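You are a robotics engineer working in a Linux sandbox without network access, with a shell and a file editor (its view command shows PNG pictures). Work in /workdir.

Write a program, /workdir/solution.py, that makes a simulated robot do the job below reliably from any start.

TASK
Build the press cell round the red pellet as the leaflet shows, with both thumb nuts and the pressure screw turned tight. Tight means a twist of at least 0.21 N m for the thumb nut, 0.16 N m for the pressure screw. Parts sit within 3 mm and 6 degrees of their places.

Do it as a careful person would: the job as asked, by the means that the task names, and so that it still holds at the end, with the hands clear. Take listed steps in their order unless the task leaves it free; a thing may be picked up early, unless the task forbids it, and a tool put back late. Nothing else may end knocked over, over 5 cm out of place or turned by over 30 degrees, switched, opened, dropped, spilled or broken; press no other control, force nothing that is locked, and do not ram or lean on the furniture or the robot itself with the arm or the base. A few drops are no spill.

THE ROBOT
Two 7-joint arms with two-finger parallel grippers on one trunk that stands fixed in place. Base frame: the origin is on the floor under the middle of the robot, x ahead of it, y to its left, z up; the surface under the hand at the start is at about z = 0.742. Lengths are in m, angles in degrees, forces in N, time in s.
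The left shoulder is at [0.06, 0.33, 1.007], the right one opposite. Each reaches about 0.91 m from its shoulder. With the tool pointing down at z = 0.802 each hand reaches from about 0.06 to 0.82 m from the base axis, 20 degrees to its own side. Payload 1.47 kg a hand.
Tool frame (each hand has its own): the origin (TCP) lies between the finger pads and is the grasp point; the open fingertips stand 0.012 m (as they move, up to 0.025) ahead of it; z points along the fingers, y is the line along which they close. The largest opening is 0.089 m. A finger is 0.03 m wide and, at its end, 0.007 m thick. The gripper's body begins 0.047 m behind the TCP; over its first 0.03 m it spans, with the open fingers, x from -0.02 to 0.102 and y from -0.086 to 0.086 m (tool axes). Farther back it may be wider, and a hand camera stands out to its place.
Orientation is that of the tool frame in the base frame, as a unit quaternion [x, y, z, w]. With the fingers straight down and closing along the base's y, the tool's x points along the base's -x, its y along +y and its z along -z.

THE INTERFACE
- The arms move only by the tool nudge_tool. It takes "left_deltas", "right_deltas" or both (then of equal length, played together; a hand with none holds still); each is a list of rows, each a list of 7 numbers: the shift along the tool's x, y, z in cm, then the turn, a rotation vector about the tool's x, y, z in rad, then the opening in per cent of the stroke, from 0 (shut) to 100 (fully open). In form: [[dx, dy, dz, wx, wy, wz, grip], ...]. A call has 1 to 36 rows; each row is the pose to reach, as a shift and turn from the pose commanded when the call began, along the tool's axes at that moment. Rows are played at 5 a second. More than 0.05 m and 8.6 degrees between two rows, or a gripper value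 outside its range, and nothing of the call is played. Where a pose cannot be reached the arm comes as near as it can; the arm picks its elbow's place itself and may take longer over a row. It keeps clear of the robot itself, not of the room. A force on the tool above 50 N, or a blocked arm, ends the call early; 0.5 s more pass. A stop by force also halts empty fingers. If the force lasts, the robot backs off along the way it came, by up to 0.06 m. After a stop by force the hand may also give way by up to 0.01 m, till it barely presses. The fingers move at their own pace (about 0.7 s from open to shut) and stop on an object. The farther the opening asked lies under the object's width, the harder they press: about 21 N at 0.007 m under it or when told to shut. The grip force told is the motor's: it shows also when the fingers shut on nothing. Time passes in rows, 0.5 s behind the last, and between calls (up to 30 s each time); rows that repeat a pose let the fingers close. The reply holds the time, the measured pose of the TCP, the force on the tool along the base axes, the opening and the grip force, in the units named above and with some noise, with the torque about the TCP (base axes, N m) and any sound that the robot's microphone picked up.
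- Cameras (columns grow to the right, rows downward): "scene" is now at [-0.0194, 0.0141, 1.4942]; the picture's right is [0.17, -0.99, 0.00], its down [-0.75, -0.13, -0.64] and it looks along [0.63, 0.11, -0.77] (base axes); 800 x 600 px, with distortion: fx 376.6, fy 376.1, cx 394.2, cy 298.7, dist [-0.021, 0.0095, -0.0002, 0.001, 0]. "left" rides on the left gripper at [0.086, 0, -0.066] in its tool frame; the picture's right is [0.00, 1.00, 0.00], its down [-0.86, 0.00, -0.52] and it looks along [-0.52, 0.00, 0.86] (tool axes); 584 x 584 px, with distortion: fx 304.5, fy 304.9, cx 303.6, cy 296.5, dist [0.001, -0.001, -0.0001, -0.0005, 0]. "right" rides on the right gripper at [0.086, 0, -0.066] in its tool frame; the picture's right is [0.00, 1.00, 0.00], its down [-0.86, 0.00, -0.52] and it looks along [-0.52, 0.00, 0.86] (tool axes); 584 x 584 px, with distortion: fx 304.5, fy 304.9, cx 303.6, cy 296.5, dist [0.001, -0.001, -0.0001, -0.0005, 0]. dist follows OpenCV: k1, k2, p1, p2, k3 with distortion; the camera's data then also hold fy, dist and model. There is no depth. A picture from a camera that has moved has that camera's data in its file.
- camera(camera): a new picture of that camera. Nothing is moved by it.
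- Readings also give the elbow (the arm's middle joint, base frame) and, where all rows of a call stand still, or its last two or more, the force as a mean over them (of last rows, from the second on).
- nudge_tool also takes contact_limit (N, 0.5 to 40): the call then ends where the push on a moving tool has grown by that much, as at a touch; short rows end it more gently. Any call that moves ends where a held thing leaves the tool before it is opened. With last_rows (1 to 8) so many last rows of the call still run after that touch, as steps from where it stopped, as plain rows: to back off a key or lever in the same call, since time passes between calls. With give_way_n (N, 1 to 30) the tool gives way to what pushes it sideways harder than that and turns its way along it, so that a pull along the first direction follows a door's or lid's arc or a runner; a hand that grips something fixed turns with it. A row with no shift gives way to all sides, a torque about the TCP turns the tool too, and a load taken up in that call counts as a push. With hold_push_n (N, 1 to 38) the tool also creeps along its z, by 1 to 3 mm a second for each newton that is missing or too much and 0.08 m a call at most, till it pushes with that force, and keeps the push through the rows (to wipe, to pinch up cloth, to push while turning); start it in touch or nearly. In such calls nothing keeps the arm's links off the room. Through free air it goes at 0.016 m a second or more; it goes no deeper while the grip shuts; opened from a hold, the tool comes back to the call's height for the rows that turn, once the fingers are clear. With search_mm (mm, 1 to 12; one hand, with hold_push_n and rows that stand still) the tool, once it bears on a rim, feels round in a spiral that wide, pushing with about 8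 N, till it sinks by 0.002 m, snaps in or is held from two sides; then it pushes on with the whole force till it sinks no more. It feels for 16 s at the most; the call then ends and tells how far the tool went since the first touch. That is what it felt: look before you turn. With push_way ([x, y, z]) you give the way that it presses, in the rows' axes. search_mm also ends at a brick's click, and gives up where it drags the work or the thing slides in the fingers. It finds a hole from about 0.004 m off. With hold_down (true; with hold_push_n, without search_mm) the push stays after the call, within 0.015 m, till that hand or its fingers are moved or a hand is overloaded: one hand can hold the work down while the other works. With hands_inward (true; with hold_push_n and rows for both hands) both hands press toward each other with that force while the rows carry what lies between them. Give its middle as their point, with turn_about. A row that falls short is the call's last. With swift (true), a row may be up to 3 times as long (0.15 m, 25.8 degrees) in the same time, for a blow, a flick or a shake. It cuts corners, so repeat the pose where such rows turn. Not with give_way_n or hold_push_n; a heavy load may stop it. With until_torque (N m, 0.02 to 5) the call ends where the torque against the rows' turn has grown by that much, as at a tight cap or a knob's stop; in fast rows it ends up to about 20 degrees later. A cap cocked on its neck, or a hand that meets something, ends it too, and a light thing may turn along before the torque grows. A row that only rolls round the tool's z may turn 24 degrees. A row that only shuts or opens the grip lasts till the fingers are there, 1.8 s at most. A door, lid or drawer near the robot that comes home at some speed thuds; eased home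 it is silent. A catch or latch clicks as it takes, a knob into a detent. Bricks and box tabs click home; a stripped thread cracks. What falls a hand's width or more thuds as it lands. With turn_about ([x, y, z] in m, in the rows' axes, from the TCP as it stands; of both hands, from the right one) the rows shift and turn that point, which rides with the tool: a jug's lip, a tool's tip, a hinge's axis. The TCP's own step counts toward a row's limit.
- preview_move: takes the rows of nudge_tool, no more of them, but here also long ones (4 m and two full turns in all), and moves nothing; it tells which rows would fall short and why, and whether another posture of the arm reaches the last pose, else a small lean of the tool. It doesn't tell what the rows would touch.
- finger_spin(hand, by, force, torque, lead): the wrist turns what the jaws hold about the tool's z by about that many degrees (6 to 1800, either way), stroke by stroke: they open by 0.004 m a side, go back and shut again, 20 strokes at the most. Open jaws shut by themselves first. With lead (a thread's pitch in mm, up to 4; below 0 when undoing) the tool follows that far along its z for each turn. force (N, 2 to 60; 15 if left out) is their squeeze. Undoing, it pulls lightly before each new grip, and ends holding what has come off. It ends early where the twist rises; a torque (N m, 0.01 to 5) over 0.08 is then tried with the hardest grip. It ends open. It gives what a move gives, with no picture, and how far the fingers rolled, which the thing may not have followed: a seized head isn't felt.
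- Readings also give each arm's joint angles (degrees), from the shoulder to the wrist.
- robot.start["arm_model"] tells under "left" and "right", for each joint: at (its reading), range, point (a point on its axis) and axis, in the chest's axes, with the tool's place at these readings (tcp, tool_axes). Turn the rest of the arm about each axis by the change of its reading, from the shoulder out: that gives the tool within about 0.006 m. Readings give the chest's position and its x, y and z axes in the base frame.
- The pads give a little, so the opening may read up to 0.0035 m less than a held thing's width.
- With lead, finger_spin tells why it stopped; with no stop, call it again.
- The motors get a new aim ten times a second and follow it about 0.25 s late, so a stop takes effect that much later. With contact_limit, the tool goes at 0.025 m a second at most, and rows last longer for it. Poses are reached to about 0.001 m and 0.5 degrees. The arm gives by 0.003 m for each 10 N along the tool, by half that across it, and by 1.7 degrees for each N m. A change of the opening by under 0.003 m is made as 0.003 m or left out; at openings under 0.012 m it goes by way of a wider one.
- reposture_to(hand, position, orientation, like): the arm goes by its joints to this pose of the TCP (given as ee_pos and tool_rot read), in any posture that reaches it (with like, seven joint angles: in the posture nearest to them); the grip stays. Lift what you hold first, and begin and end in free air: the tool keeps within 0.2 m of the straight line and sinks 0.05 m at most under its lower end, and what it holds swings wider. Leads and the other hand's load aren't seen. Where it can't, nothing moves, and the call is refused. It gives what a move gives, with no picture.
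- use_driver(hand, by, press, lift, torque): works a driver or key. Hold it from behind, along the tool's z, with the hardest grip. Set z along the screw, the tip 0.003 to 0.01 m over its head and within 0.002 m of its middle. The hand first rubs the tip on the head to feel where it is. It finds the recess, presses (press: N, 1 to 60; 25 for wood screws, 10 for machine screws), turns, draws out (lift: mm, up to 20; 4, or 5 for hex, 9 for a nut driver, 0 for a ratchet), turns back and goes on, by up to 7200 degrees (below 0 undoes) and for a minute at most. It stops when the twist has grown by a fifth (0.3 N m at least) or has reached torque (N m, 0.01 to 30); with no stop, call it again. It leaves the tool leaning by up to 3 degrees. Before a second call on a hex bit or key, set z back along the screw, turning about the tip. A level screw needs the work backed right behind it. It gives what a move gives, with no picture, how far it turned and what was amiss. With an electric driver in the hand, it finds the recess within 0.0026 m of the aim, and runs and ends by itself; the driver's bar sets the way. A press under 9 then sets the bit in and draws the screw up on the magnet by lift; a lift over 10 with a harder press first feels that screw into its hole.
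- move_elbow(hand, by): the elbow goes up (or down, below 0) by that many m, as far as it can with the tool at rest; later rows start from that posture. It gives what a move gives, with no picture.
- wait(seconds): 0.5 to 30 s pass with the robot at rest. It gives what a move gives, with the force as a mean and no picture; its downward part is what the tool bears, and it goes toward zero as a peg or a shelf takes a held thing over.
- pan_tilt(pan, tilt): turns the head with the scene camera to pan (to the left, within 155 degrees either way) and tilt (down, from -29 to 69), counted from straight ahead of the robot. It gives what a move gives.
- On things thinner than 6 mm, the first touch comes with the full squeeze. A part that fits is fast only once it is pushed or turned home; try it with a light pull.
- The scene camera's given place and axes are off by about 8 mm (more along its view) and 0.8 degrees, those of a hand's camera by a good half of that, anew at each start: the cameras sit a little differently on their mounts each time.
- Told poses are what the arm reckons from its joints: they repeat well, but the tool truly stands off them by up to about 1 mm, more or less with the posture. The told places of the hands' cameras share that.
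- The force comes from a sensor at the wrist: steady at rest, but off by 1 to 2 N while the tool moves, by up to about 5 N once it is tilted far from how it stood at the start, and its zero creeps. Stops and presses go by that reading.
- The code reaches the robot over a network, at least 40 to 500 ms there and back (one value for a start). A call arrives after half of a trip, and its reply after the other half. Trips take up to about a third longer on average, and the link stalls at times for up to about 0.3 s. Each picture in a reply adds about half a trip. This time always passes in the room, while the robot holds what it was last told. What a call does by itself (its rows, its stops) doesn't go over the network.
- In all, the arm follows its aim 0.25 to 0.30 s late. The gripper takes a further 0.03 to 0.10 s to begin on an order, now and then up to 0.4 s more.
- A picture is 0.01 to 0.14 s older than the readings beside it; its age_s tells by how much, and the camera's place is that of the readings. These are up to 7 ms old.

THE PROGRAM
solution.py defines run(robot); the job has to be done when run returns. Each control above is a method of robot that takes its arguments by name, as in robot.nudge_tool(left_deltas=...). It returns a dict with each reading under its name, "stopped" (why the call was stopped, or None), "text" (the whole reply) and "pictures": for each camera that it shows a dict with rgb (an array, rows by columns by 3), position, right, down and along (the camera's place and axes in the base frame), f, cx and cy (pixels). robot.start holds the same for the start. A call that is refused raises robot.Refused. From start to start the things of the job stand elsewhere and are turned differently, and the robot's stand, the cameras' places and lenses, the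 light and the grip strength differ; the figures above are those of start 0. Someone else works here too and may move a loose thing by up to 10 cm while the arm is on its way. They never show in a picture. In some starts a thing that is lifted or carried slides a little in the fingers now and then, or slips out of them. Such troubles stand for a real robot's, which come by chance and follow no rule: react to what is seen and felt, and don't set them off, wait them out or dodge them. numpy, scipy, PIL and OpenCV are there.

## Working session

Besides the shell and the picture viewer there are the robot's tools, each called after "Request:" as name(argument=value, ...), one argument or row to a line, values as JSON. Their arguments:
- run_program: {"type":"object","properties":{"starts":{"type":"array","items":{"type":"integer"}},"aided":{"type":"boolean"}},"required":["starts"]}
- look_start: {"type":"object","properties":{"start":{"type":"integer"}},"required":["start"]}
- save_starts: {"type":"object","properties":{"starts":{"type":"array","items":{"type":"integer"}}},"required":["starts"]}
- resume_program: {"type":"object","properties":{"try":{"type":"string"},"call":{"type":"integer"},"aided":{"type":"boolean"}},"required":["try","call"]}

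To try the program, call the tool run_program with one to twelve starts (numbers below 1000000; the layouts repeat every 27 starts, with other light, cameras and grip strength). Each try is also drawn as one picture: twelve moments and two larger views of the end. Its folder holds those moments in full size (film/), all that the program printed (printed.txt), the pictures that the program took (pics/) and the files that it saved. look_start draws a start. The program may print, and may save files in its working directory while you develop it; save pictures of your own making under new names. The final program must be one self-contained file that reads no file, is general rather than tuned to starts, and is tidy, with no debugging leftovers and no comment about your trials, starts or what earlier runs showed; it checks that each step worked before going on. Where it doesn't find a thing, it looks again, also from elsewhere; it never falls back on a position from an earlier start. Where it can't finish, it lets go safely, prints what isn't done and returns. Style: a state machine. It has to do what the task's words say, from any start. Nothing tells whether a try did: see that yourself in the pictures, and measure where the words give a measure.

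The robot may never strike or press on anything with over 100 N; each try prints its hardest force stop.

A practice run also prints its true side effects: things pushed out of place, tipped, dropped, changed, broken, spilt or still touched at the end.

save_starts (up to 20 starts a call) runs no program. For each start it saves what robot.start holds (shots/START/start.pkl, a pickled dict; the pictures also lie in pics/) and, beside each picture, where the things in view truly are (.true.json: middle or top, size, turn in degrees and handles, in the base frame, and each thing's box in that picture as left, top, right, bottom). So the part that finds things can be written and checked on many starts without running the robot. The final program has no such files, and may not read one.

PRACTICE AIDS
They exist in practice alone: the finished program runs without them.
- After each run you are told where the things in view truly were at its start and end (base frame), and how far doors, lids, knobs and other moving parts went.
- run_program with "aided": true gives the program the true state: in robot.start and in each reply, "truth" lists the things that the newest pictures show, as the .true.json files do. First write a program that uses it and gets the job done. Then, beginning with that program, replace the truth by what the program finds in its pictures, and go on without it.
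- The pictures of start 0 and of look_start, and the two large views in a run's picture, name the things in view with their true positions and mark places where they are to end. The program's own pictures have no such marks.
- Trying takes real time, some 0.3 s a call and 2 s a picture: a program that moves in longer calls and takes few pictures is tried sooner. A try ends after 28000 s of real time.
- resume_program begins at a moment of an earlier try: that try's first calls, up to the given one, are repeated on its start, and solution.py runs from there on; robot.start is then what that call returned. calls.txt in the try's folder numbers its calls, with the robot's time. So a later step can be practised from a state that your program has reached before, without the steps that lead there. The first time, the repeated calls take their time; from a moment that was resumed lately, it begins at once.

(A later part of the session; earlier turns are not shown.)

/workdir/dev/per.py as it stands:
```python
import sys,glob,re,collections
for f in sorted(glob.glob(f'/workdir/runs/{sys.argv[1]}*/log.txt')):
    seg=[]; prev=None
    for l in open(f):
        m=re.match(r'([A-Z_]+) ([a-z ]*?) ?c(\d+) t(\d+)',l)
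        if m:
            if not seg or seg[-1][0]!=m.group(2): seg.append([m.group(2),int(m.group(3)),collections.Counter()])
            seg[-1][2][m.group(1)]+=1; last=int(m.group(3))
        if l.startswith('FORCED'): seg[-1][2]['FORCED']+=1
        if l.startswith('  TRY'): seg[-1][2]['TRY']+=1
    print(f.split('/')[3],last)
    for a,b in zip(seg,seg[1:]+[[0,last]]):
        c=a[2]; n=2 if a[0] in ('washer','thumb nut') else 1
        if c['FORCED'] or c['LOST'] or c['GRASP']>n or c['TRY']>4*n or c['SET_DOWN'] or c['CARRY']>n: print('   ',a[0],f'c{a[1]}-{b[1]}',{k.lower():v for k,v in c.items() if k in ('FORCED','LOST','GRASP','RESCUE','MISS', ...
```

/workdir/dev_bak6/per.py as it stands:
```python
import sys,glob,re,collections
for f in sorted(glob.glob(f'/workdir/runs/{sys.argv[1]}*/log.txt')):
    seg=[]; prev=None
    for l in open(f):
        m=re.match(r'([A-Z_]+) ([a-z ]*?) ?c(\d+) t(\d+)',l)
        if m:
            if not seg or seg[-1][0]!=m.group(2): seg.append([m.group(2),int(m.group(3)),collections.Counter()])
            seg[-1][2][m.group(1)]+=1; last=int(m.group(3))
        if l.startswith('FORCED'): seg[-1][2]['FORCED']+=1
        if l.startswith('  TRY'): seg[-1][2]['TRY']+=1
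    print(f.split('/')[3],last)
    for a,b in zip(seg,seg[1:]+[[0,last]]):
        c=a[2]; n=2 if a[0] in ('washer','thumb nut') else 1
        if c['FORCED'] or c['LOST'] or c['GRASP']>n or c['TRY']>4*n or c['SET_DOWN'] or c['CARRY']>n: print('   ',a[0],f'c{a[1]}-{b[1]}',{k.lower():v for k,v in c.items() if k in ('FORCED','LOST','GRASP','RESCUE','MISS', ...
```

Request:
run_program(
  starts=[120,121,122,123,124,125,126,127,128,129,130,131],
)

```text
start 120: the program ran to its end; ended at 1430 s after 549 calls; force stops 0; side effects: none; picture: runs/041_start120/film.png
truly, at the start (base frame, m): press cell frame middle [0.619, 0.014, 0.809], turned 1.0 degrees; white insulator middle [0.583, 0.265, 0.753], turned -91.0 degrees; steel anvil middle [0.645, 0.326, 0.759], turned -91.0 degrees; beige sleeve middle [0.582, 0.203, 0.763], turned -91.0 degrees; blue jacket middle [0.707, 0.325, 0.758], turned -91.0 degrees; red pellet middle [0.645, 0.264, 0.751], turned -91.0 degrees; brass plunger middle [0.706, 0.201, 0.761], turned -91.0 degrees; black insulator middle [0.583, 0.327, 0.753], turned -91.0 degrees; blue bridge middle [0.711, -0.215, 0.755], turned -89.0 degrees; thick washer middle [0.647, -0.154, 0.755], turned -89.0 degrees; thick washer middle [0.649, -0.216, 0.755], turned -89.0 degrees; thumb nut middle [0.589, -0.155, 0.753], turned 91.0 degrees; thumb nut middle [0.591, -0.217, 0.753], turned 91.0 degrees; pressure screw middle [0.65, -0.278, 0.771], turned 91.0 degrees; grey piston tray middle [0.645, 0.264, 0.75], turned -91.0 degrees
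truly, at the end (base frame, m): press cell frame middle [0.499, 0.007, 0.809], turned 3.0 degrees; white insulator middle [0.499, 0.007, 0.761], turned -129.0 degrees; beige sleeve middle [0.499, 0.007, 0.792], turned -120.0 degrees; blue jacket middle [0.499, 0.007, 0.791], turned -132.0 degrees; black insulator middle [0.498, 0.007, 0.832], turned -133.0 degrees; blue bridge middle [0.499, 0.007, 0.857], turned 3.0 degrees; thick washer middle [0.429, 0.002, 0.862], turned -113.0 degrees; thumb nut middle [0.429, 0.002, 0.871], turned 111.0 degrees; thumb nut middle [0.569, 0.011, 0.871], turned 41.0 degrees; pressure screw middle [0.499, 0.007, 0.865], turned 123.0 degrees; towel middle [0.575, 0.582, 0.759], its own corners [[0.536, 0.509, 0.743], [0.499, 0.605, 0.743], [0.546, 0.728, 0.743], [0.709, 0.551, 0.743]], 34% lying open; grey piston tray middle [0.645, 0.264, 0.75], turned -91.0 degrees; white clamp tray middle [0.651, -0.216, 0.753], turned -89.0 degrees; blue lab t-shirt middle [0.485, -0.771, 0.781], its own corners (two of the hem, then the upper outer ends) [[0.621, -0.815, 0.742], [0.485, -0.789, 0.741], [0.571, -0.694, 0.743], [0.555, -0.85, 0.741]], the middle of its top edge [0.345, -0.762, 0.749], 13% lying open

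start 121: the program ran to its end; ended at 1287 s after 534 calls; force stops 0; side effects: none; picture: runs/041_start121/film.png
truly, at the start (base frame, m): press cell frame middle [0.588, 0.159, 0.809], turned 52.0 degrees; white insulator middle [0.569, 0.397, 0.753], turned -91.0 degrees; steel anvil middle [0.632, 0.458, 0.759], turned -91.0 degrees; beige sleeve middle [0.568, 0.335, 0.763], turned -91.0 degrees; blue jacket middle [0.694, 0.457, 0.758], turned -91.0 degrees; red pellet middle [0.631, 0.396, 0.751], turned -91.0 degrees; brass plunger middle [0.692, 0.333, 0.761], turned -91.0 degrees; black insulator middle [0.57, 0.459, 0.753], turned -91.0 degrees; blue bridge middle [0.705, -0.07, 0.755], turned -90.0 degrees; thick washer middle [0.643, -0.008, 0.755], turned -90.0 degrees; thick washer middle [0.643, -0.07, 0.755], turned -90.0 degrees; thumb nut middle [0.585, -0.008, 0.753], turned 90.0 degrees; thumb nut middle [0.585, -0.07, 0.753], turned 90.0 degrees; pressure screw middle [0.643, -0.132, 0.771], turned 90.0 degrees; grey piston tray middle [0.631, 0.396, 0.75], turned -91.0 degrees; white clamp tray middle [0.645, -0.07, 0.753], turned -90.0 degrees
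truly, at the end (base frame, m): press cell frame middle [0.472, 0.066, 0.809], turned 54.0 degrees; white insulator middle [0.472, 0.066, 0.761], turned -95.0 degrees; beige sleeve middle [0.471, 0.066, 0.792], turned -85.0 degrees; blue jacket middle [0.471, 0.066, 0.791], turned -96.0 degrees; black insulator middle [0.471, 0.066, 0.832], turned -138.0 degrees; blue bridge middle [0.472, 0.065, 0.857], turned -126.0 degrees; thick washer middle [0.431, 0.01, 0.862], turned -158.0 degrees; thumb nut middle [0.431, 0.009, 0.871], turned 110.0 degrees; thumb nut middle [0.513, 0.122, 0.871], turned 51.0 degrees; pressure screw middle [0.472, 0.065, 0.865], turned 119.0 degrees; blue lab t-shirt middle [0.486, -0.621, 0.781], its own corners (two of the hem, then the upper outer ends) [[0.622, -0.665, 0.742], [0.485, -0.639, 0.741], [0.572, -0.544, 0.743], [0.555, -0.7, 0.741]], the middle of its top edge [0.346, -0.612, 0.749], 13% lying open; grey piston tray middle [0.631, 0.396, 0.75], turned -91.0 degrees; towel middle [0.575, 0.732, 0.759], its own corners [[0.536, 0.66, 0.743], [0.499, 0.755, 0.743], [0.546, 0.878, 0.743], [0.709, 0.701, 0.743]], 34% lying open

start 122: the program ran to its end; ended at 1326 s after 528 calls; force stops 0; side effects: none; picture: runs/041_start122/film.png
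truly, at the start (base frame, m): press cell frame middle [0.585, 0.065, 0.809], turned -163.0 degrees; white insulator middle [0.589, 0.308, 0.753], turned -86.0 degrees; steel anvil middle [0.647, 0.374, 0.759], turned -86.0 degrees; beige sleeve middle [0.593, 0.247, 0.763], turned -86.0 degrees; blue jacket middle [0.709, 0.378, 0.758], turned -86.0 degrees; brass plunger middle [0.716, 0.255, 0.761], turned -86.0 degrees; black insulator middle [0.585, 0.37, 0.753], turned -86.0 degrees; blue bridge middle [0.704, -0.161, 0.755], turned -84.0 degrees; thick washer middle [0.635, -0.107, 0.755], turned -84.0 degrees; thick washer middle [0.642, -0.168, 0.755], turned -84.0 degrees; thumb nut middle [0.578, -0.113, 0.753], turned 96.0 degrees; thumb nut middle [0.585, -0.175, 0.753], turned 96.0 degrees; pressure screw middle [0.649, -0.23, 0.771], turned 96.0 degrees; white clamp tray middle [0.644, -0.168, 0.753], turned -84.0 degrees; towel middle [0.575, 0.632, 0.759], its own corners [[0.536, 0.56, 0.743], [0.499, 0.655, 0.743], [0.546, 0.778, 0.743], [0.709, 0.601, 0.743]], 34% lying open
truly, at the end (base frame, m): press cell frame middle [0.494, 0.034, 0.809], turned -156.0 degrees; white insulator middle [0.494, 0.034, 0.761], turned -112.0 degrees; beige sleeve middle [0.493, 0.034, 0.792], turned -102.0 degrees; blue jacket middle [0.494, 0.034, 0.791], turned -113.0 degrees; black insulator middle [0.494, 0.035, 0.832], turned -126.0 degrees; blue bridge middle [0.494, 0.034, 0.857], turned -156.0 degrees; thumb nut middle [0.43, 0.006, 0.871], turned 113.0 degrees; thumb nut middle [0.558, 0.062, 0.871], turned 38.0 degrees; pressure screw middle [0.494, 0.034, 0.865], turned 134.0 degrees; towel middle [0.575, 0.632, 0.759], its own corners [[0.536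, 0.56, 0.743], [0.499, 0.655, 0.743], [0.546, 0.778, 0.743], [0.709, 0.601, 0.743]], 34% lying open; grey piston tray middle [0.651, 0.312, 0.75], turned -86.0 degrees; blue lab t-shirt middle [0.486, -0.721, 0.781], its own corners (two of the hem, then the upper outer ends) [[0.622, -0.765, 0.742], [0.485, -0.739, 0.741], [0.572, -0.644, 0.743], [0.555, -0.8, 0.741]], the middle of its top edge [0.346, -0.712, 0.749], 13% lying open; white clamp tray middle [0.644, -0.168, 0.753], turned -84.0 degrees

start 123: the program ran to its end; ended at 1539 s after 551 calls; force stops 0; side effects: none; picture: runs/041_start123/film.png
truly, at the start (base frame, m): press cell frame middle [0.615, 0.164, 0.809], turned 176.0 degrees; white insulator middle [0.583, 0.405, 0.753], turned -90.0 degrees; steel anvil middle [0.645, 0.467, 0.759], turned -90.0 degrees; beige sleeve middle [0.583, 0.343, 0.763], turned -90.0 degrees; blue jacket middle [0.707, 0.467, 0.758], turned -90.0 degrees; red pellet middle [0.645, 0.405, 0.751], turned -90.0 degrees; brass plunger middle [0.707, 0.343, 0.761], turned -90.0 degrees; black insulator middle [0.583, 0.467, 0.753], turned -90.0 degrees; blue bridge middle [0.697, -0.069, 0.755], turned -93.0 degrees; thick washer middle [0.638, -0.003, 0.755], turned -93.0 degrees; thick washer middle [0.635, -0.065, 0.755], turned -93.0 degrees; thumb nut middle [0.58, 0.0, 0.753], turned 87.0 degrees; thumb nut middle [0.577, -0.062, 0.753], turned 87.0 degrees; pressure screw middle [0.632, -0.127, 0.771], turned 87.0 degrees; grey piston tray middle [0.645, 0.405, 0.75], turned -90.0 degrees; white clamp tray middle [0.637, -0.065, 0.753], turned -93.0 degrees
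truly, at the end (base frame, m): press cell frame middle [0.474, 0.066, 0.809], turned -130.0 degrees; white insulator middle [0.474, 0.066, 0.761], turned -92.0 degrees; beige sleeve middle [0.474, 0.066, 0.792], turned -87.0 degrees; blue jacket middle [0.474, 0.066, 0.791], turned -98.0 degrees; black insulator middle [0.474, 0.067, 0.832], turned 155.0 degrees; blue bridge middle [0.474, 0.066, 0.857], turned -130.0 degrees; thick washer middle [0.519, 0.12, 0.862], turned -122.0 degrees; thick washer middle [0.43, 0.012, 0.862], turned -82.0 degrees; thumb nut middle [0.519, 0.12, 0.871], turned 111.0 degrees; thumb nut middle [0.429, 0.012, 0.871], turned 168.0 degrees; pressure screw middle [0.474, 0.066, 0.865], turned 66.0 degrees; blue lab t-shirt middle [0.486, -0.621, 0.781], its own corners (two of the hem, then the upper outer ends) [[0.622, -0.665, 0.742], [0.485, -0.639, 0.741], [0.572, -0.544, 0.743], [0.555, -0.7, 0.741]], the middle of its top edge [0.346, -0.612, 0.749], 13% lying open; grey piston tray middle [0.645, 0.405, 0.75], turned -90.0 degrees; towel middle [0.575, 0.732, 0.759], its own corners [[0.536, 0.66, 0.743], [0.499, 0.755, 0.743], [0.546, 0.878, 0.743], [0.709, 0.701, 0.743]], 34% lying open

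start 124: the program ran to its end; ended at 1238 s after 531 calls; force stops 0; side effects: none; picture: runs/041_start124/film.png
truly, at the start (base frame, m): press cell frame middle [0.563, 0.047, 0.809], turned 31.0 degrees; white insulator middle [0.588, 0.3, 0.753], turned -92.0 degrees; steel anvil middle [0.652, 0.359, 0.759], turned -92.0 degrees; beige sleeve middle [0.585, 0.238, 0.763], turned -92.0 degrees; blue jacket middle [0.714, 0.356, 0.758], turned -92.0 degrees; red pellet middle [0.65, 0.297, 0.751], turned -92.0 degrees; brass plunger middle [0.709, 0.233, 0.761], turned -92.0 degrees; black insulator middle [0.59, 0.362, 0.753], turned -92.0 degrees; blue bridge middle [0.705, -0.165, 0.755], turned -88.0 degrees; thick washer middle [0.64, -0.105, 0.755], turned -88.0 degrees; thick washer middle [0.643, -0.167, 0.755], turned -88.0 degrees; thumb nut middle [0.583, -0.108, 0.753], turned 92.0 degrees; thumb nut middle [0.585, -0.17, 0.753], turned 92.0 degrees; pressure screw middle [0.646, -0.229, 0.771], turned 92.0 degrees; white clamp tray middle [0.645, -0.167, 0.753], turned -88.0 degrees; grey piston tray middle [0.65, 0.297, 0.75], turned -92.0 degrees
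truly, at the end (base frame, m): press cell frame middle [0.495, 0.028, 0.809], turned 21.0 degrees; white insulator middle [0.495, 0.028, 0.761], turned -116.0 degrees; beige sleeve middle [0.495, 0.028, 0.792], turned -109.0 degrees; blue jacket middle [0.495, 0.028, 0.791], turned -119.0 degrees; black insulator middle [0.495, 0.028, 0.832], turned -131.0 degrees; blue bridge middle [0.494, 0.028, 0.857], turned -159.0 degrees; thick washer middle [0.429, 0.003, 0.862], turned -84.0 degrees; thumb nut middle [0.429, 0.003, 0.871], turned 111.0 degrees; thumb nut middle [0.56, 0.052, 0.871], turned 42.0 degrees; pressure screw middle [0.494, 0.028, 0.865], turned 130.0 degrees; towel middle [0.575, 0.632, 0.759], its own corners [[0.536, 0.56, 0.743], [0.499, 0.655, 0.743], [0.546, 0.778, 0.743], [0.709, 0.601, 0.743]], 34% lying open; grey piston tray middle [0.65, 0.297, 0.75], turned -92.0 degrees; blue lab t-shirt middle [0.486, -0.721, 0.781], its own corners (two of the hem, then the upper outer ends) [[0.622, -0.765, 0.742], [0.485, -0.739, 0.741], [0.572, -0.644, 0.743], [0.555, -0.8, 0.741]], the middle of its top edge [0.346, -0.712, 0.749], 13% lying open; white clamp tray middle [0.645, -0.167, 0.753], turned -88.0 degrees

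start 125: the program ran to its end; ended at 1190 s after 532 calls; force stops 0; side effects: none; picture: runs/041_start125/film.png
truly, at the start (base frame, m): press cell frame middle [0.621, -0.083, 0.809], turned -163.0 degrees; white insulator middle [0.576, 0.208, 0.753], turned -92.0 degrees; steel anvil middle [0.64, 0.268, 0.759], turned -92.0 degrees; beige sleeve middle [0.574, 0.146, 0.763], turned -92.0 degrees; blue jacket middle [0.702, 0.266, 0.758], turned -92.0 degrees; red pellet middle [0.638, 0.206, 0.751], turned -92.0 degrees; brass plunger middle [0.698, 0.142, 0.761], turned -92.0 degrees; black insulator middle [0.578, 0.27, 0.753], turned -92.0 degrees; blue bridge middle [0.702, -0.29, 0.755], turned -96.0 degrees; thick washer middle [0.646, -0.222, 0.755], turned -96.0 degrees; thick washer middle [0.64, -0.284, 0.755], turned -96.0 degrees; thumb nut middle [0.588, -0.217, 0.753], turned 84.0 degrees; thumb nut middle [0.582, -0.278, 0.753], turned 84.0 degrees; pressure screw middle [0.634, -0.346, 0.771], turned 84.0 degrees; blue lab t-shirt middle [0.486, -0.821, 0.781], its own corners (two of the hem, then the upper outer ends) [[0.622, -0.865, 0.742], [0.485, -0.839, 0.741], [0.572, -0.744, 0.743], [0.555, -0.9, 0.741]], the middle of its top edge [0.346, -0.812, 0.749], 13% lying open; grey piston tray middle [0.638, 0.206, 0.75], turned -92.0 degrees
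truly, at the end (base frame, m): press cell frame middle [0.486, -0.039, 0.809], turned 150.0 degrees; white insulator middle [0.486, -0.039, 0.761], turned -165.0 degrees; beige sleeve middle [0.486, -0.039, 0.792], turned -148.0 degrees; blue jacket middle [0.486, -0.039, 0.791], turned -163.0 degrees; black insulator middle [0.486, -0.039, 0.832], turned -162.0 degrees; blue bridge middle [0.486, -0.038, 0.857], turned -30.0 degrees; thick washer middle [0.426, -0.004, 0.862], turned -112.0 degrees; thumb nut middle [0.426, -0.004, 0.871], turned 113.0 degrees; thumb nut middle [0.547, -0.074, 0.871], turned 28.0 degrees; pressure screw middle [0.486, -0.038, 0.865], turned 129.0 degrees; towel middle [0.575, 0.532, 0.759], its own corners [[0.536, 0.46, 0.743], [0.499, 0.555, 0.743], [0.546, 0.678, 0.743], [0.709, 0.501, 0.743]], 34% lying open; white clamp tray middle [0.642, -0.284, 0.753], turned -96.0 degrees; grey piston tray middle [0.638, 0.206, 0.75], turned -92.0 degrees; blue lab t-shirt middle [0.486, -0.821, 0.781], its own corners (two of the hem, then the upper outer ends) [[0.622, -0.865, 0.742], [0.485, -0.839, 0.741], [0.572, -0.744, 0.743], [0.555, -0.9, 0.741]], the middle of its top edge [0.346, -0.812, 0.749], 13% lying open

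start 126: the program ran to its end; ended at 1204 s after 513 calls; force stops 0; side effects: none; picture: runs/041_start126/film.png
truly, at the start (base frame, m): press cell frame middle [0.614, 0.156, 0.809], turned 33.0 degrees; white insulator middle [0.57, 0.369, 0.753], turned -88.0 degrees; steel anvil middle [0.63, 0.433, 0.759], turned -88.0 degrees; beige sleeve middle [0.572, 0.307, 0.763], turned -88.0 degrees; blue jacket middle [0.692, 0.435, 0.758], turned -88.0 degrees; red pellet middle [0.632, 0.371, 0.751], turned -88.0 degrees; brass plunger middle [0.695, 0.311, 0.761], turned -88.0 degrees; black insulator middle [0.568, 0.431, 0.753], turned -88.0 degrees; blue bridge middle [0.705, -0.12, 0.755], turned -90.0 degrees; thick washer middle [0.643, -0.058, 0.755], turned -90.0 degrees; thick washer middle [0.643, -0.12, 0.755], turned -90.0 degrees; thumb nut middle [0.585, -0.058, 0.753], turned 90.0 degrees; thumb nut middle [0.585, -0.12, 0.753], turned 90.0 degrees; pressure screw middle [0.643, -0.182, 0.771], turned 90.0 degrees; grey piston tray middle [0.632, 0.371, 0.75], turned -88.0 degrees; white clamp tray middle [0.645, -0.12, 0.753], turned -90.0 degrees
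truly, at the end (base frame, m): press cell frame middle [0.475, 0.063, 0.809], turned 48.0 degrees; white insulator middle [0.475, 0.062, 0.761], turned -175.0 degrees; beige sleeve middle [0.475, 0.062, 0.792], turned -171.0 degrees; blue jacket middle [0.476, 0.062, 0.791], turned 179.0 degrees; black insulator middle [0.476, 0.063, 0.832], turned -132.0 degrees; blue bridge middle [0.475, 0.063, 0.857], turned -132.0 degrees; thick washer middle [0.522, 0.115, 0.862], turned 42.0 degrees; thumb nut middle [0.428, 0.01, 0.871], turned 111.0 degrees; thumb nut middle [0.522, 0.115, 0.871], turned 46.0 degrees; pressure screw middle [0.475, 0.063, 0.865], turned 121.0 degrees; grey piston tray middle [0.632, 0.371, 0.75], turned -88.0 degrees; blue lab t-shirt middle [0.486, -0.671, 0.781], its own corners (two of the hem, then the upper outer ends) [[0.622, -0.715, 0.742], [0.485, -0.689, 0.741], [0.572, -0.594, 0.743], [0.555, -0.75, 0.741]], the middle of its top edge [0.346, -0.662, 0.749], 13% lying open; towel middle [0.575, 0.682, 0.759], its own corners [[0.536, 0.61, 0.743], [0.499, 0.705, 0.743], [0.546, 0.828, 0.743], [0.709, 0.651, 0.743]], 34% lying open; white clamp tray middle [0.645, -0.12, 0.753], turned -90.0 degrees

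start 127: the program ran to its end; ended at 1223 s after 519 calls; force stops 0; side effects: none; picture: runs/041_start127/film.png
truly, at the start (base frame, m): press cell frame middle [0.618, 0.108, 0.809], turned -16.0 degrees; white insulator middle [0.578, 0.297, 0.753], turned -86.0 degrees; steel anvil middle [0.636, 0.363, 0.759], turned -86.0 degrees; beige sleeve middle [0.582, 0.235, 0.763], turned -86.0 degrees; blue jacket middle [0.698, 0.367, 0.758], turned -86.0 degrees; red pellet middle [0.64, 0.301, 0.751], turned -86.0 degrees; brass plunger middle [0.706, 0.243, 0.761], turned -86.0 degrees; black insulator middle [0.574, 0.358, 0.753], turned -86.0 degrees; blue bridge middle [0.696, -0.179, 0.755], turned -95.0 degrees; thick washer middle [0.64, -0.112, 0.755], turned -95.0 degrees; thick washer middle [0.634, -0.174, 0.755], turned -95.0 degrees; thumb nut middle [0.582, -0.107, 0.753], turned 85.0 degrees; thumb nut middle [0.577, -0.168, 0.753], turned 85.0 degrees; pressure screw middle [0.629, -0.235, 0.771], turned 85.0 degrees; grey piston tray middle [0.64, 0.301, 0.75], turned -86.0 degrees; white clamp tray middle [0.636, -0.174, 0.753], turned -95.0 degrees
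truly, at the end (base frame, m): press cell frame middle [0.486, 0.051, 0.809], turned 35.0 degrees; white insulator middle [0.486, 0.051, 0.761], turned -101.0 degrees; beige sleeve middle [0.486, 0.052, 0.792], turned -103.0 degrees; blue jacket middle [0.487, 0.051, 0.791], turned -102.0 degrees; black insulator middle [0.486, 0.052, 0.832], turned -123.0 degrees; blue bridge middle [0.487, 0.051, 0.857], turned -145.0 degrees; thumb nut middle [0.543, 0.092, 0.871], turned 112.0 degrees; thumb nut middle [0.429, 0.011, 0.871], turned 38.0 degrees; pressure screw middle [0.487, 0.051, 0.865], turned 171.0 degrees; grey piston tray middle [0.64, 0.301, 0.75], turned -86.0 degrees; towel middle [0.575, 0.632, 0.759], its own corners [[0.536, 0.56, 0.743], [0.499, 0.655, 0.743], [0.546, 0.778, 0.743], [0.709, 0.601, 0.743]], 34% lying open; blue lab t-shirt middle [0.486, -0.721, 0.781], its own corners (two of the hem, then the upper outer ends) [[0.622, -0.765, 0.742], [0.485, -0.739, 0.741], [0.572, -0.644, 0.743], [0.555, -0.8, 0.741]], the middle of its top edge [0.346, -0.712, 0.749], 13% lying open; white clamp tray middle [0.636, -0.174, 0.753], turned -95.0 degrees

start 128: the program ran to its end; ended at 1318 s after 533 calls; force stops 0; side effects: none; picture: runs/041_start128/film.png
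truly, at the start (base frame, m): press cell frame middle [0.637, 0.076, 0.809], turned 142.0 degrees; white insulator middle [0.623, 0.313, 0.753], turned -95.0 degrees; steel anvil middle [0.69, 0.369, 0.759], turned -95.0 degrees; beige sleeve middle [0.617, 0.251, 0.763], turned -95.0 degrees; blue jacket middle [0.752, 0.363, 0.758], turned -95.0 degrees; red pellet middle [0.685, 0.307, 0.751], turned -95.0 degrees; brass plunger middle [0.741, 0.24, 0.761], turned -95.0 degrees; black insulator middle [0.629, 0.375, 0.753], turned -95.0 degrees; blue bridge middle [0.752, -0.154, 0.755], turned -85.0 degrees; thick washer middle [0.684, -0.098, 0.755], turned -85.0 degrees; thick washer middle [0.69, -0.16, 0.755], turned -85.0 degrees; thumb nut middle [0.627, -0.103, 0.753], turned 95.0 degrees; thumb nut middle [0.632, -0.165, 0.753], turned 95.0 degrees; pressure screw middle [0.696, -0.222, 0.771], turned 95.0 degrees; white clamp tray middle [0.692, -0.16, 0.753], turned -85.0 degrees; towel middle [0.625, 0.632, 0.759], its own corners [[0.586, 0.56, 0.743], [0.549, 0.655, 0.743], [0.596, 0.778, 0.743], [0.759, 0.601, 0.743]], 34% lying open
truly, at the end (base frame, m): press cell frame middle [0.49, 0.043, 0.809], turned -152.0 degrees; white insulator middle [0.49, 0.043, 0.761], turned -111.0 degrees; beige sleeve middle [0.49, 0.043, 0.792], turned -106.0 degrees; blue jacket middle [0.49, 0.044, 0.791], turned -117.0 degrees; black insulator middle [0.49, 0.044, 0.832], turned -134.0 degrees; blue bridge middle [0.49, 0.043, 0.857], turned -151.0 degrees; thumb nut middle [0.552, 0.077, 0.871], turned 107.0 degrees; thumb nut middle [0.429, 0.01, 0.871], turned 45.0 degrees; pressure screw middle [0.49, 0.043, 0.865], turned 135.0 degrees; towel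 middle [0.625, 0.632, 0.759], its own corners [[0.586, 0.56, 0.743], [0.549, 0.655, 0.743], [0.596, 0.778, 0.743], [0.759, 0.601, 0.743]], 34% lying open; grey piston tray middle [0.685, 0.307, 0.75], turned -95.0 degrees; blue lab t-shirt middle [0.536, -0.721, 0.781], its own corners (two of the hem, then the upper outer ends) [[0.672, -0.765, 0.742], [0.535, -0.739, 0.741], [0.622, -0.644, 0.743], [0.605, -0.8, 0.741]], the middle of its top edge [0.396, -0.712, 0.749], 13% lying open; white clamp tray middle [0.692, -0.16, 0.753], turned -85.0 degrees

start 129: the program ran to its end; ended at 1244 s after 532 calls; force stops 0; side effects: none; picture: runs/041_start129/film.png
truly, at the start (base frame, m): press cell frame middle [0.602, 0.103, 0.809], turned 34.0 degrees; white insulator middle [0.569, 0.305, 0.753], turned -88.0 degrees; steel anvil middle [0.628, 0.37, 0.759], turned -88.0 degrees; beige sleeve middle [0.571, 0.243, 0.763], turned -88.0 degrees; blue jacket middle [0.69, 0.372, 0.758], turned -88.0 degrees; red pellet middle [0.631, 0.308, 0.751], turned -88.0 degrees; brass plunger middle [0.695, 0.248, 0.761], turned -88.0 degrees; black insulator middle [0.566, 0.367, 0.753], turned -88.0 degrees; blue bridge middle [0.698, -0.176, 0.755], turned -85.0 degrees; thick washer middle [0.631, -0.12, 0.755], turned -85.0 degrees; thick washer middle [0.637, -0.182, 0.755], turned -85.0 degrees; thumb nut middle [0.573, -0.125, 0.753], turned 95.0 degrees; thumb nut middle [0.579, -0.187, 0.753], turned 95.0 degrees; pressure screw middle [0.642, -0.243, 0.771], turned 95.0 degrees; grey piston tray middle [0.631, 0.308, 0.75], turned -88.0 degrees; white clamp tray middle [0.639, -0.181, 0.753], turned -85.0 degrees
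truly, at the end (base frame, m): press cell frame middle [0.487, 0.047, 0.809], turned 36.0 degrees; white insulator middle [0.487, 0.046, 0.761], turned -101.0 degrees; beige sleeve middle [0.487, 0.047, 0.792], turned -91.0 degrees; blue jacket middle [0.487, 0.047, 0.791], turned -104.0 degrees; black insulator middle [0.488, 0.047, 0.832], turned -126.0 degrees; blue bridge middle [0.487, 0.047, 0.857], turned -144.0 degrees; thumb nut middle [0.43, 0.006, 0.871], turned 108.0 degrees; thumb nut middle [0.544, 0.088, 0.871], turned 42.0 degrees; pressure screw middle [0.487, 0.047, 0.865], turned -172.0 degrees; grey piston tray middle [0.631, 0.308, 0.75], turned -88.0 degrees; towel middle [0.575, 0.632, 0.759], its own corners [[0.536, 0.559, 0.743], [0.499, 0.655, 0.743], [0.546, 0.778, 0.743], [0.709, 0.601, 0.743]], 34% lying open; blue lab t-shirt middle [0.485, -0.721, 0.781], its own corners (two of the hem, then the upper outer ends) [[0.621, -0.765, 0.742], [0.485, -0.739, 0.741], [0.571, -0.644, 0.743], [0.555, -0.8, 0.741]], the middle of its top edge [0.345, -0.712, 0.749], 13% lying open; white clamp tray middle [0.639, -0.181, 0.753], turned -85.0 degrees

start 130: the program ran to its end; ended at 1240 s after 512 calls; force stops 0; side effects: none; picture: runs/041_start130/film.png
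truly, at the start (base frame, m): press cell frame middle [0.589, -0.055, 0.809], turned 163.0 degrees; white insulator middle [0.584, 0.199, 0.753], turned -91.0 degrees; steel anvil middle [0.647, 0.26, 0.759], turned -91.0 degrees; beige sleeve middle [0.583, 0.137, 0.763], turned -91.0 degrees; blue jacket middle [0.709, 0.259, 0.758], turned -91.0 degrees; red pellet middle [0.646, 0.198, 0.751], turned -91.0 degrees; brass plunger middle [0.707, 0.135, 0.761], turned -91.0 degrees; black insulator middle [0.585, 0.261, 0.753], turned -91.0 degrees; blue bridge middle [0.716, -0.26, 0.755], turned -89.0 degrees; thick washer middle [0.653, -0.199, 0.755], turned -89.0 degrees; thick washer middle [0.654, -0.261, 0.755], turned -89.0 degrees; thumb nut middle [0.595, -0.2, 0.753], turned 91.0 degrees; thumb nut middle [0.596, -0.262, 0.753], turned 91.0 degrees; pressure screw middle [0.655, -0.323, 0.771], turned 91.0 degrees; grey piston tray middle [0.646, 0.198, 0.75], turned -91.0 degrees; white clamp tray middle [0.656, -0.261, 0.753], turned -89.0 degrees
truly, at the end (base frame, m): press cell frame middle [0.589, -0.055, 0.809], turned 163.0 degrees; white insulator middle [0.589, -0.055, 0.761], turned -152.0 degrees; beige sleeve middle [0.59, -0.055, 0.792], turned -136.0 degrees; blue jacket middle [0.59, -0.055, 0.791], turned -152.0 degrees; black insulator middle [0.59, -0.055, 0.832], turned -146.0 degrees; blue bridge middle [0.59, -0.055, 0.857], turned -17.0 degrees; thick washer middle [0.523, -0.035, 0.862], turned 14.0 degrees; thick washer middle [0.656, -0.075, 0.862], turned -23.0 degrees; thumb nut middle [0.656, -0.075, 0.871], turned 93.0 degrees; thumb nut middle [0.522, -0.035, 0.871], turned 31.0 degrees; pressure screw middle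 [0.59, -0.055, 0.865], turned 129.0 degrees; towel middle [0.575, 0.532, 0.759], its own corners [[0.536, 0.46, 0.743], [0.499, 0.555, 0.743], [0.546, 0.678, 0.743], [0.709, 0.501, 0.743]], 34% lying open; white clamp tray middle [0.656, -0.261, 0.753], turned -89.0 degrees; grey piston tray middle [0.646, 0.198, 0.75], turned -91.0 degrees; blue lab t-shirt middle [0.486, -0.821, 0.781], its own corners (two of the hem, then the upper outer ends) [[0.622, -0.865, 0.742], [0.485, -0.839, 0.741], [0.572, -0.744, 0.743], [0.555, -0.9, 0.741]], the middle of its top edge [0.346, -0.812, 0.749], 13% lying open

start 131: the program ran to its end; ended at 1352 s after 533 calls; force stops 0; side effects: none; picture: runs/041_start131/film.png
truly, at the start (base frame, m): press cell frame middle [0.629, -0.011, 0.809], turned -9.0 degrees; white insulator middle [0.619, 0.245, 0.753], turned -89.0 degrees; steel anvil middle [0.68, 0.308, 0.759], turned -89.0 degrees; beige sleeve middle [0.619, 0.183, 0.763], turned -89.0 degrees; blue jacket middle [0.742, 0.309, 0.758], turned -89.0 degrees; red pellet middle [0.681, 0.246, 0.751], turned -89.0 degrees; brass plunger middle [0.743, 0.185, 0.761], turned -89.0 degrees; black insulator middle [0.618, 0.307, 0.753], turned -89.0 degrees; blue bridge middle [0.755, -0.22, 0.755], turned -90.0 degrees; thick washer middle [0.693, -0.158, 0.755], turned -90.0 degrees; thick washer middle [0.693, -0.22, 0.755], turned -90.0 degrees; thumb nut middle [0.635, -0.158, 0.753], turned 90.0 degrees; thumb nut middle [0.635, -0.22, 0.753], turned 90.0 degrees; pressure screw middle [0.693, -0.282, 0.771], turned 90.0 degrees; white clamp tray middle [0.695, -0.22, 0.753], turned -90.0 degrees
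truly, at the end (base frame, m): press cell frame middle [0.499, -0.008, 0.809], turned -7.0 degrees; white insulator middle [0.499, -0.008, 0.761], turned -142.0 degrees; beige sleeve middle [0.499, -0.008, 0.792], turned -128.0 degrees; blue jacket middle [0.499, -0.008, 0.791], turned -142.0 degrees; black insulator middle [0.498, -0.008, 0.832], turned -129.0 degrees; blue bridge middle [0.5, -0.008, 0.857], turned -7.0 degrees; thick washer middle [0.569, -0.017, 0.862], turned -127.0 degrees; thumb nut middle [0.429, 0.0, 0.871], turned 43.0 degrees; thumb nut middle [0.568, -0.016, 0.871], turned 100.0 degrees; pressure screw middle [0.5, -0.008, 0.865], turned 149.0 degrees; towel middle [0.625, 0.582, 0.759], its own corners [[0.586, 0.51, 0.743], [0.549, 0.605, 0.743], [0.596, 0.728, 0.743], [0.759, 0.551, 0.743]], 34% lying open; grey piston tray middle [0.681, 0.246, 0.75], turned -89.0 degrees; white clamp tray middle [0.695, -0.22, 0.753], turned -90.0 degrees; blue lab t-shirt middle [0.536, -0.771, 0.781], its own corners (two of the hem, then the upper outer ends) [[0.672, -0.815, 0.742], [0.535, -0.789, 0.741], [0.622, -0.694, 0.743], [0.605, -0.85, 0.741]], the middle of its top edge [0.396, -0.762, 0.749], 13% lying open
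```

```bash
cd /workdir; python3 dev/per.py 041
```

```text
041_start120 548
    steel anvil c76-133 {'dismiss': 1, 'grasp': 2, 'miss': 1, 'seat': 1, 'try': 1}
041_start121 533
041_start122 527
041_start123 549
    red pellet c184-234 {'grasp': 2, 'lost': 1, 'seat': 1, 'try': 1}
041_start124 530
041_start125 531
041_start126 511
041_start127 518
041_start128 531
    steel anvil c74-126 {'grasp': 2, 'miss': 1, 'seat': 1, 'try': 1}
041_start129 530
    red pellet c176-223 {'grasp': 2, 'miss': 1, 'seat': 1, 'try': 1}
041_start130 511
    red pellet c160-209 {'grasp': 2, 'miss': 1, 'seat': 1, 'try': 1}
041_start131 532
    black insulator c243-291 {'grasp': 2, 'miss': 1, 'seat': 1, 'try': 1}
```

```bash
cd /workdir; python3 dev/summ.py 041 | cut -c1-230; for s in 120 128 129 130 131; do grep -E "^  LOOSE|^MISS|^DISMISS" runs/041_start$s/log.txt | grep -B1 -A1 -E "^MISS|^DISMISS" | cut -c1-90; done
```

```text
== 041_start120 grip 26.8 twist [(8, 0.27), (9, 0.28), (4, 0.34)]
  h: insul 11.7 | anvil 20.7 | sleev 45.4,32.7 | jacke 36.7 | pelle 62.5 | plung 57.4 | insul 82.3 | bridg 106.4 | washe 123.2,122.5 | nut 129.0,129.1 | screw 103.4
  rep steel anvil {'FIND_PART': 3, 'EXAMINE': 3, 'GRASP': 2}
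  rep washer {'FIND_PART': 3, 'EXAMINE': 3}
   END 549 calls 140 pics t 1429.5 cpu 103
== 041_start121 grip 28.0 twist [(7, 0.29), (9, 0.38), (4, 0.32)]
  h: insul 11.8 | anvil 20.8 | sleev 31.4 | jacke 36.6 | pelle 62.8 | plung 57.7 | insul 82.1 | bridg 133.2,106.1 | washe 132.9,122.7,122.2 | nut 129.4,129.4 | screw 103.6
   END 534 calls 132 pics t 1286.8 cpu 28
== 041_start122 grip 27.9 twist [(7, 0.31), (11, 0.28), (4, 0.28)]
  h: insul 11.9 | anvil 20.8 | sleev 32.8 | jacke 36.9 | pelle 63.4 | plung 57.7 | insul 82.6 | bridg 134.1,106.0 | washe 122.1,122.5 | nut 129.6,129.2 | screw 103.4
  rep steel anvil {'FIND_PART': 2, 'EXAMINE': 2}
     HOLD blue jacket 48 was [ 0.7 -0.  30.7] moved [0. 0. 4.] lean -0.4->-0.4 score 0.73 true
     HOLD pressure screw 130 was [ 0.1  0.1 60.7] moved [ 0.  -0.1  4.2] lean 0.4->0.4 score 0.52 true
   END 528 calls 134 pics t 1326.2 cpu 30
== 041_start123 grip 27.8 twist [(8, 0.32), (9, 0.28), (6, 0.3)]
  h: insul 12.0 | anvil 20.9 | sleev 32.6 | jacke 36.8 | pelle 62.7 | plung 57.7 | insul 82.4 | bridg 106.1 | washe 122.6,122.3 | nut 129.3,131.6,131.0 | screw 103.5
  rep red pellet {'FIND_PART': 2, 'EXAMINE': 2, 'GRASP': 2, 'LIFT': 2, 'CARRY': 2}
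  rep brass plunger {'FIND_PART': 2, 'EXAMINE': 2}
     HOLD steel anvil 26 was [-0.1 -0.  38.8] moved [0.1 0.  1.4] lean -0.1->-0.1 score 0.35 true
     HOLD blue jacket 44 was [-0.1  0.  31. ] moved [0.2 0.  1.4] lean -0.2->-0.2 score 0.76 true
     HOLD red pellet 53 was [ 0.2  0.  28.9] moved [0.1 0.  1.7] lean -0.0->-0.0 score 0.61 true
   | stopped in row 17 (left hand): the held thing left the tool; the commanded pose is now the measured one
   LOST red pellet c200 t398
     HOLD brass plunger 69 was [ 0.2 -0.  42.5] moved [ 0.1 -0.   1.3] lean -0.1->-0.1 score 0.43 true
     HOLD blue bridge 88 was [ 0.3  0.  26.3] moved [ 0.  -0.1  2.4] lean 0.1->0.2 score 0.88 true
   END 551 calls 138 pics t 1538.5 cpu 83
== 041_start124 grip 27.9 twist [(9, 0.36), (9, 0.29), (4, 0.25)]
  h: insul 11.5 | anvil 20.7 | sleev 32.9 | jacke 37.0 | pelle 62.5 | plung 57.3 | insul 82.3 | bridg 105.3 | washe 4x 132.2..123.2 | nut 4x 132.0..128.7 | screw 103.4
   END 531 calls 134 pics t 1237.8 cpu 29
== 041_start125 grip 21.7 twist [(6, 0.32), (10, 0.31), (4, 0.25)]
  h: insul 11.6 | anvil 21.0 | sleev 32.5 | jacke 36.8 | pelle 63.9 | plung 57.7 | insul 82.5 | bridg 132.9,105.8 | washe 122.0,122.9 | nut 129.0,129.2 | screw 103.5
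   END 532 calls 132 pics t 1189.8 cpu 30
== 041_start126 grip 27.8 twist [(8, 0.39), (9, 0.27), (5, 0.29)]
  h: insul 11.9 | anvil 20.6 | sleev 32.5 | jacke 36.4 | pelle 62.8 | plung 57.1 | insul 82.1 | bridg 132.9,105.8 | washe 122.5,122.2 | nut 129.4,128.9 | screw 103.6
   END 513 calls 131 pics t 1203.5 cpu 29
== 041_start127 grip 27.7 twist [(9, 0.31), (12, 0.33), (6, 0.32)]
  h: insul 12.6 | anvil 20.4 | sleev 32.4 | jacke 36.4 | pelle 63.5 | plung 57.5 | insul 85.9,82.1 | bridg 105.9 | washe 122.7,123.2 | nut 129.2,129.0 | screw 102.9
     HOLD pressure screw 127 was [ 0.4  0.  60.6] moved [-0.1 -0.   4.4] lean 0.2->0.2 score 0.50 true
   END 519 calls 131 pics t 1222.7 cpu 29
== 041_start128 grip 27.8 twist [(9, 0.31), (9, 0.33), (4, 0.29)]
  h: insul 11.9 | anvil 20.6 | sleev 32.7 | jacke 36.6 | pelle 63.2 | plung 57.6 | insul 86.2,82.2 | bridg 125.9,105.7 | washe 122.1,123.0 | nut 129.2,129.1 | screw 103.3
  rep steel anvil {'FIND_PART': 2, 'EXAMINE': 2, 'GRASP': 2}
   END 533 calls 134 pics t 1318.3 cpu 101
== 041_start129 grip 27.8 twist [(9, 0.36), (9, 0.29), (4, 0.28)]
  h: insul 12.1 | anvil 20.9 | sleev 32.7 | jacke 36.7 | pelle 63.8 | plung 57.4 | insul 82.6 | bridg 106.7 | washe 121.6,122.1 | nut 132.0,129.1,129.1 | screw 103.6
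  rep red pellet {'FIND_PART': 2, 'EXAMINE': 2, 'GRASP': 2}
   END 532 calls 134 pics t 1243.8 cpu 81
== 041_start130 grip 27.9 twist [(6, 0.31), (11, 0.34), (4, 0.25)]
  h: insul 12.0 | anvil 20.7 | sleev 32.6 | jacke 36.7 | pelle 63.0 | plung 57.4 | insul 82.1 | bridg 105.8 | washe 122.1,121.5 | nut 129.2,129.0 | screw 103.4
  rep red pellet {'FIND_PART': 2, 'EXAMINE': 2, 'GRASP': 2}
   END 512 calls 130 pics t 1239.9 cpu 80
== 041_start131 grip 28.0 twist [(9, 0.38), (10, 0.32), (5, 0.28)]
  h: insul 11.5 | anvil 20.9 | sleev 33.1 | jacke 36.7 | pelle 63.5 | plung 57.7 | insul 82.3 | bridg 133.6,105.8 | washe 127.2,122.1,121.9 | nut 129.2,129.1 | screw 103.8
  rep black insulator {'FIND_PART': 2, 'EXAMINE': 2, 'GRASP': 2}
     HOLD brass plunger 63 was [ 0.2 -0.  42.4] moved [ 0.  -0.   3.5] lean -0.2->-0.2 score 0.65 true
     HOLD washer 102 was [ 0. -0. 21.] moved [ 0.1 -0.1  1.3] lean -0.0->-0.0 score 0.96 true
     HOLD pressure screw 129 was [-0.6  0.  60.1] moved [ 0.2 -0.   1.5] lean -0.2->-0.2 score 0.40 true
   END 533 calls 134 pics t 1351.4 cpu 71
  LOOSE washer [24, 25] [642.8 263.4 752.7] yaw0.0 score 0.53 true None
DISMISS steel anvil c83 t142
  LOOSE steel anvil [27, 28] [644.7 326.9 745.7] yaw0.0 score 0.58 true None
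  LOOSE washer [27, 28] [645.9 327.4 745.7] yaw0.0 score 0.20 true None
MISS steel anvil c98 t170
  LOOSE steel anvil [30, 31] [582.1 272.1 745.7] yaw0.0 score 0.32 true None
--
  LOOSE washer [103, 104] [ 644.6 -152.6  738.3] yaw0.0 score 0.31 true None
DISMISS washer c378 t712
  LOOSE washer [106, 107] [ 649.1 -216.1  752.7] yaw0.0 score 0.87 true None
  LOOSE washer [24, 25] [687.9 368.7 752.7] yaw0.0 score 0.13 true None
MISS steel anvil c90 t158
  LOOSE steel anvil [27, 28] [740.  283.  745.7] yaw0.0 score 0.41 true None
  LOOSE red pellet [51, 52] [630.9 307.2 745.7] yaw0.0 score 0.85 true None
MISS red pellet c190 t293
  LOOSE red pellet [54, 55] [649.2 255.8 745.7] yaw0.0 score 0.81 true None
  LOOSE red pellet [48, 49] [646.6 197.8 745.7] yaw0.0 score 0.84 true None
MISS red pellet c175 t279
  LOOSE red pellet [51, 52] [617.4 258.  745.7] yaw0.0 score 0.82 true None
  LOOSE pressure screw [69, 70] [619.8 286.8 745.7] yaw0.0 score 0.17 true None
MISS black insulator c257 t436
  LOOSE black insulator [72, 73] [630.6 222.2 745.7] yaw0.0 score 0.89 true None
```

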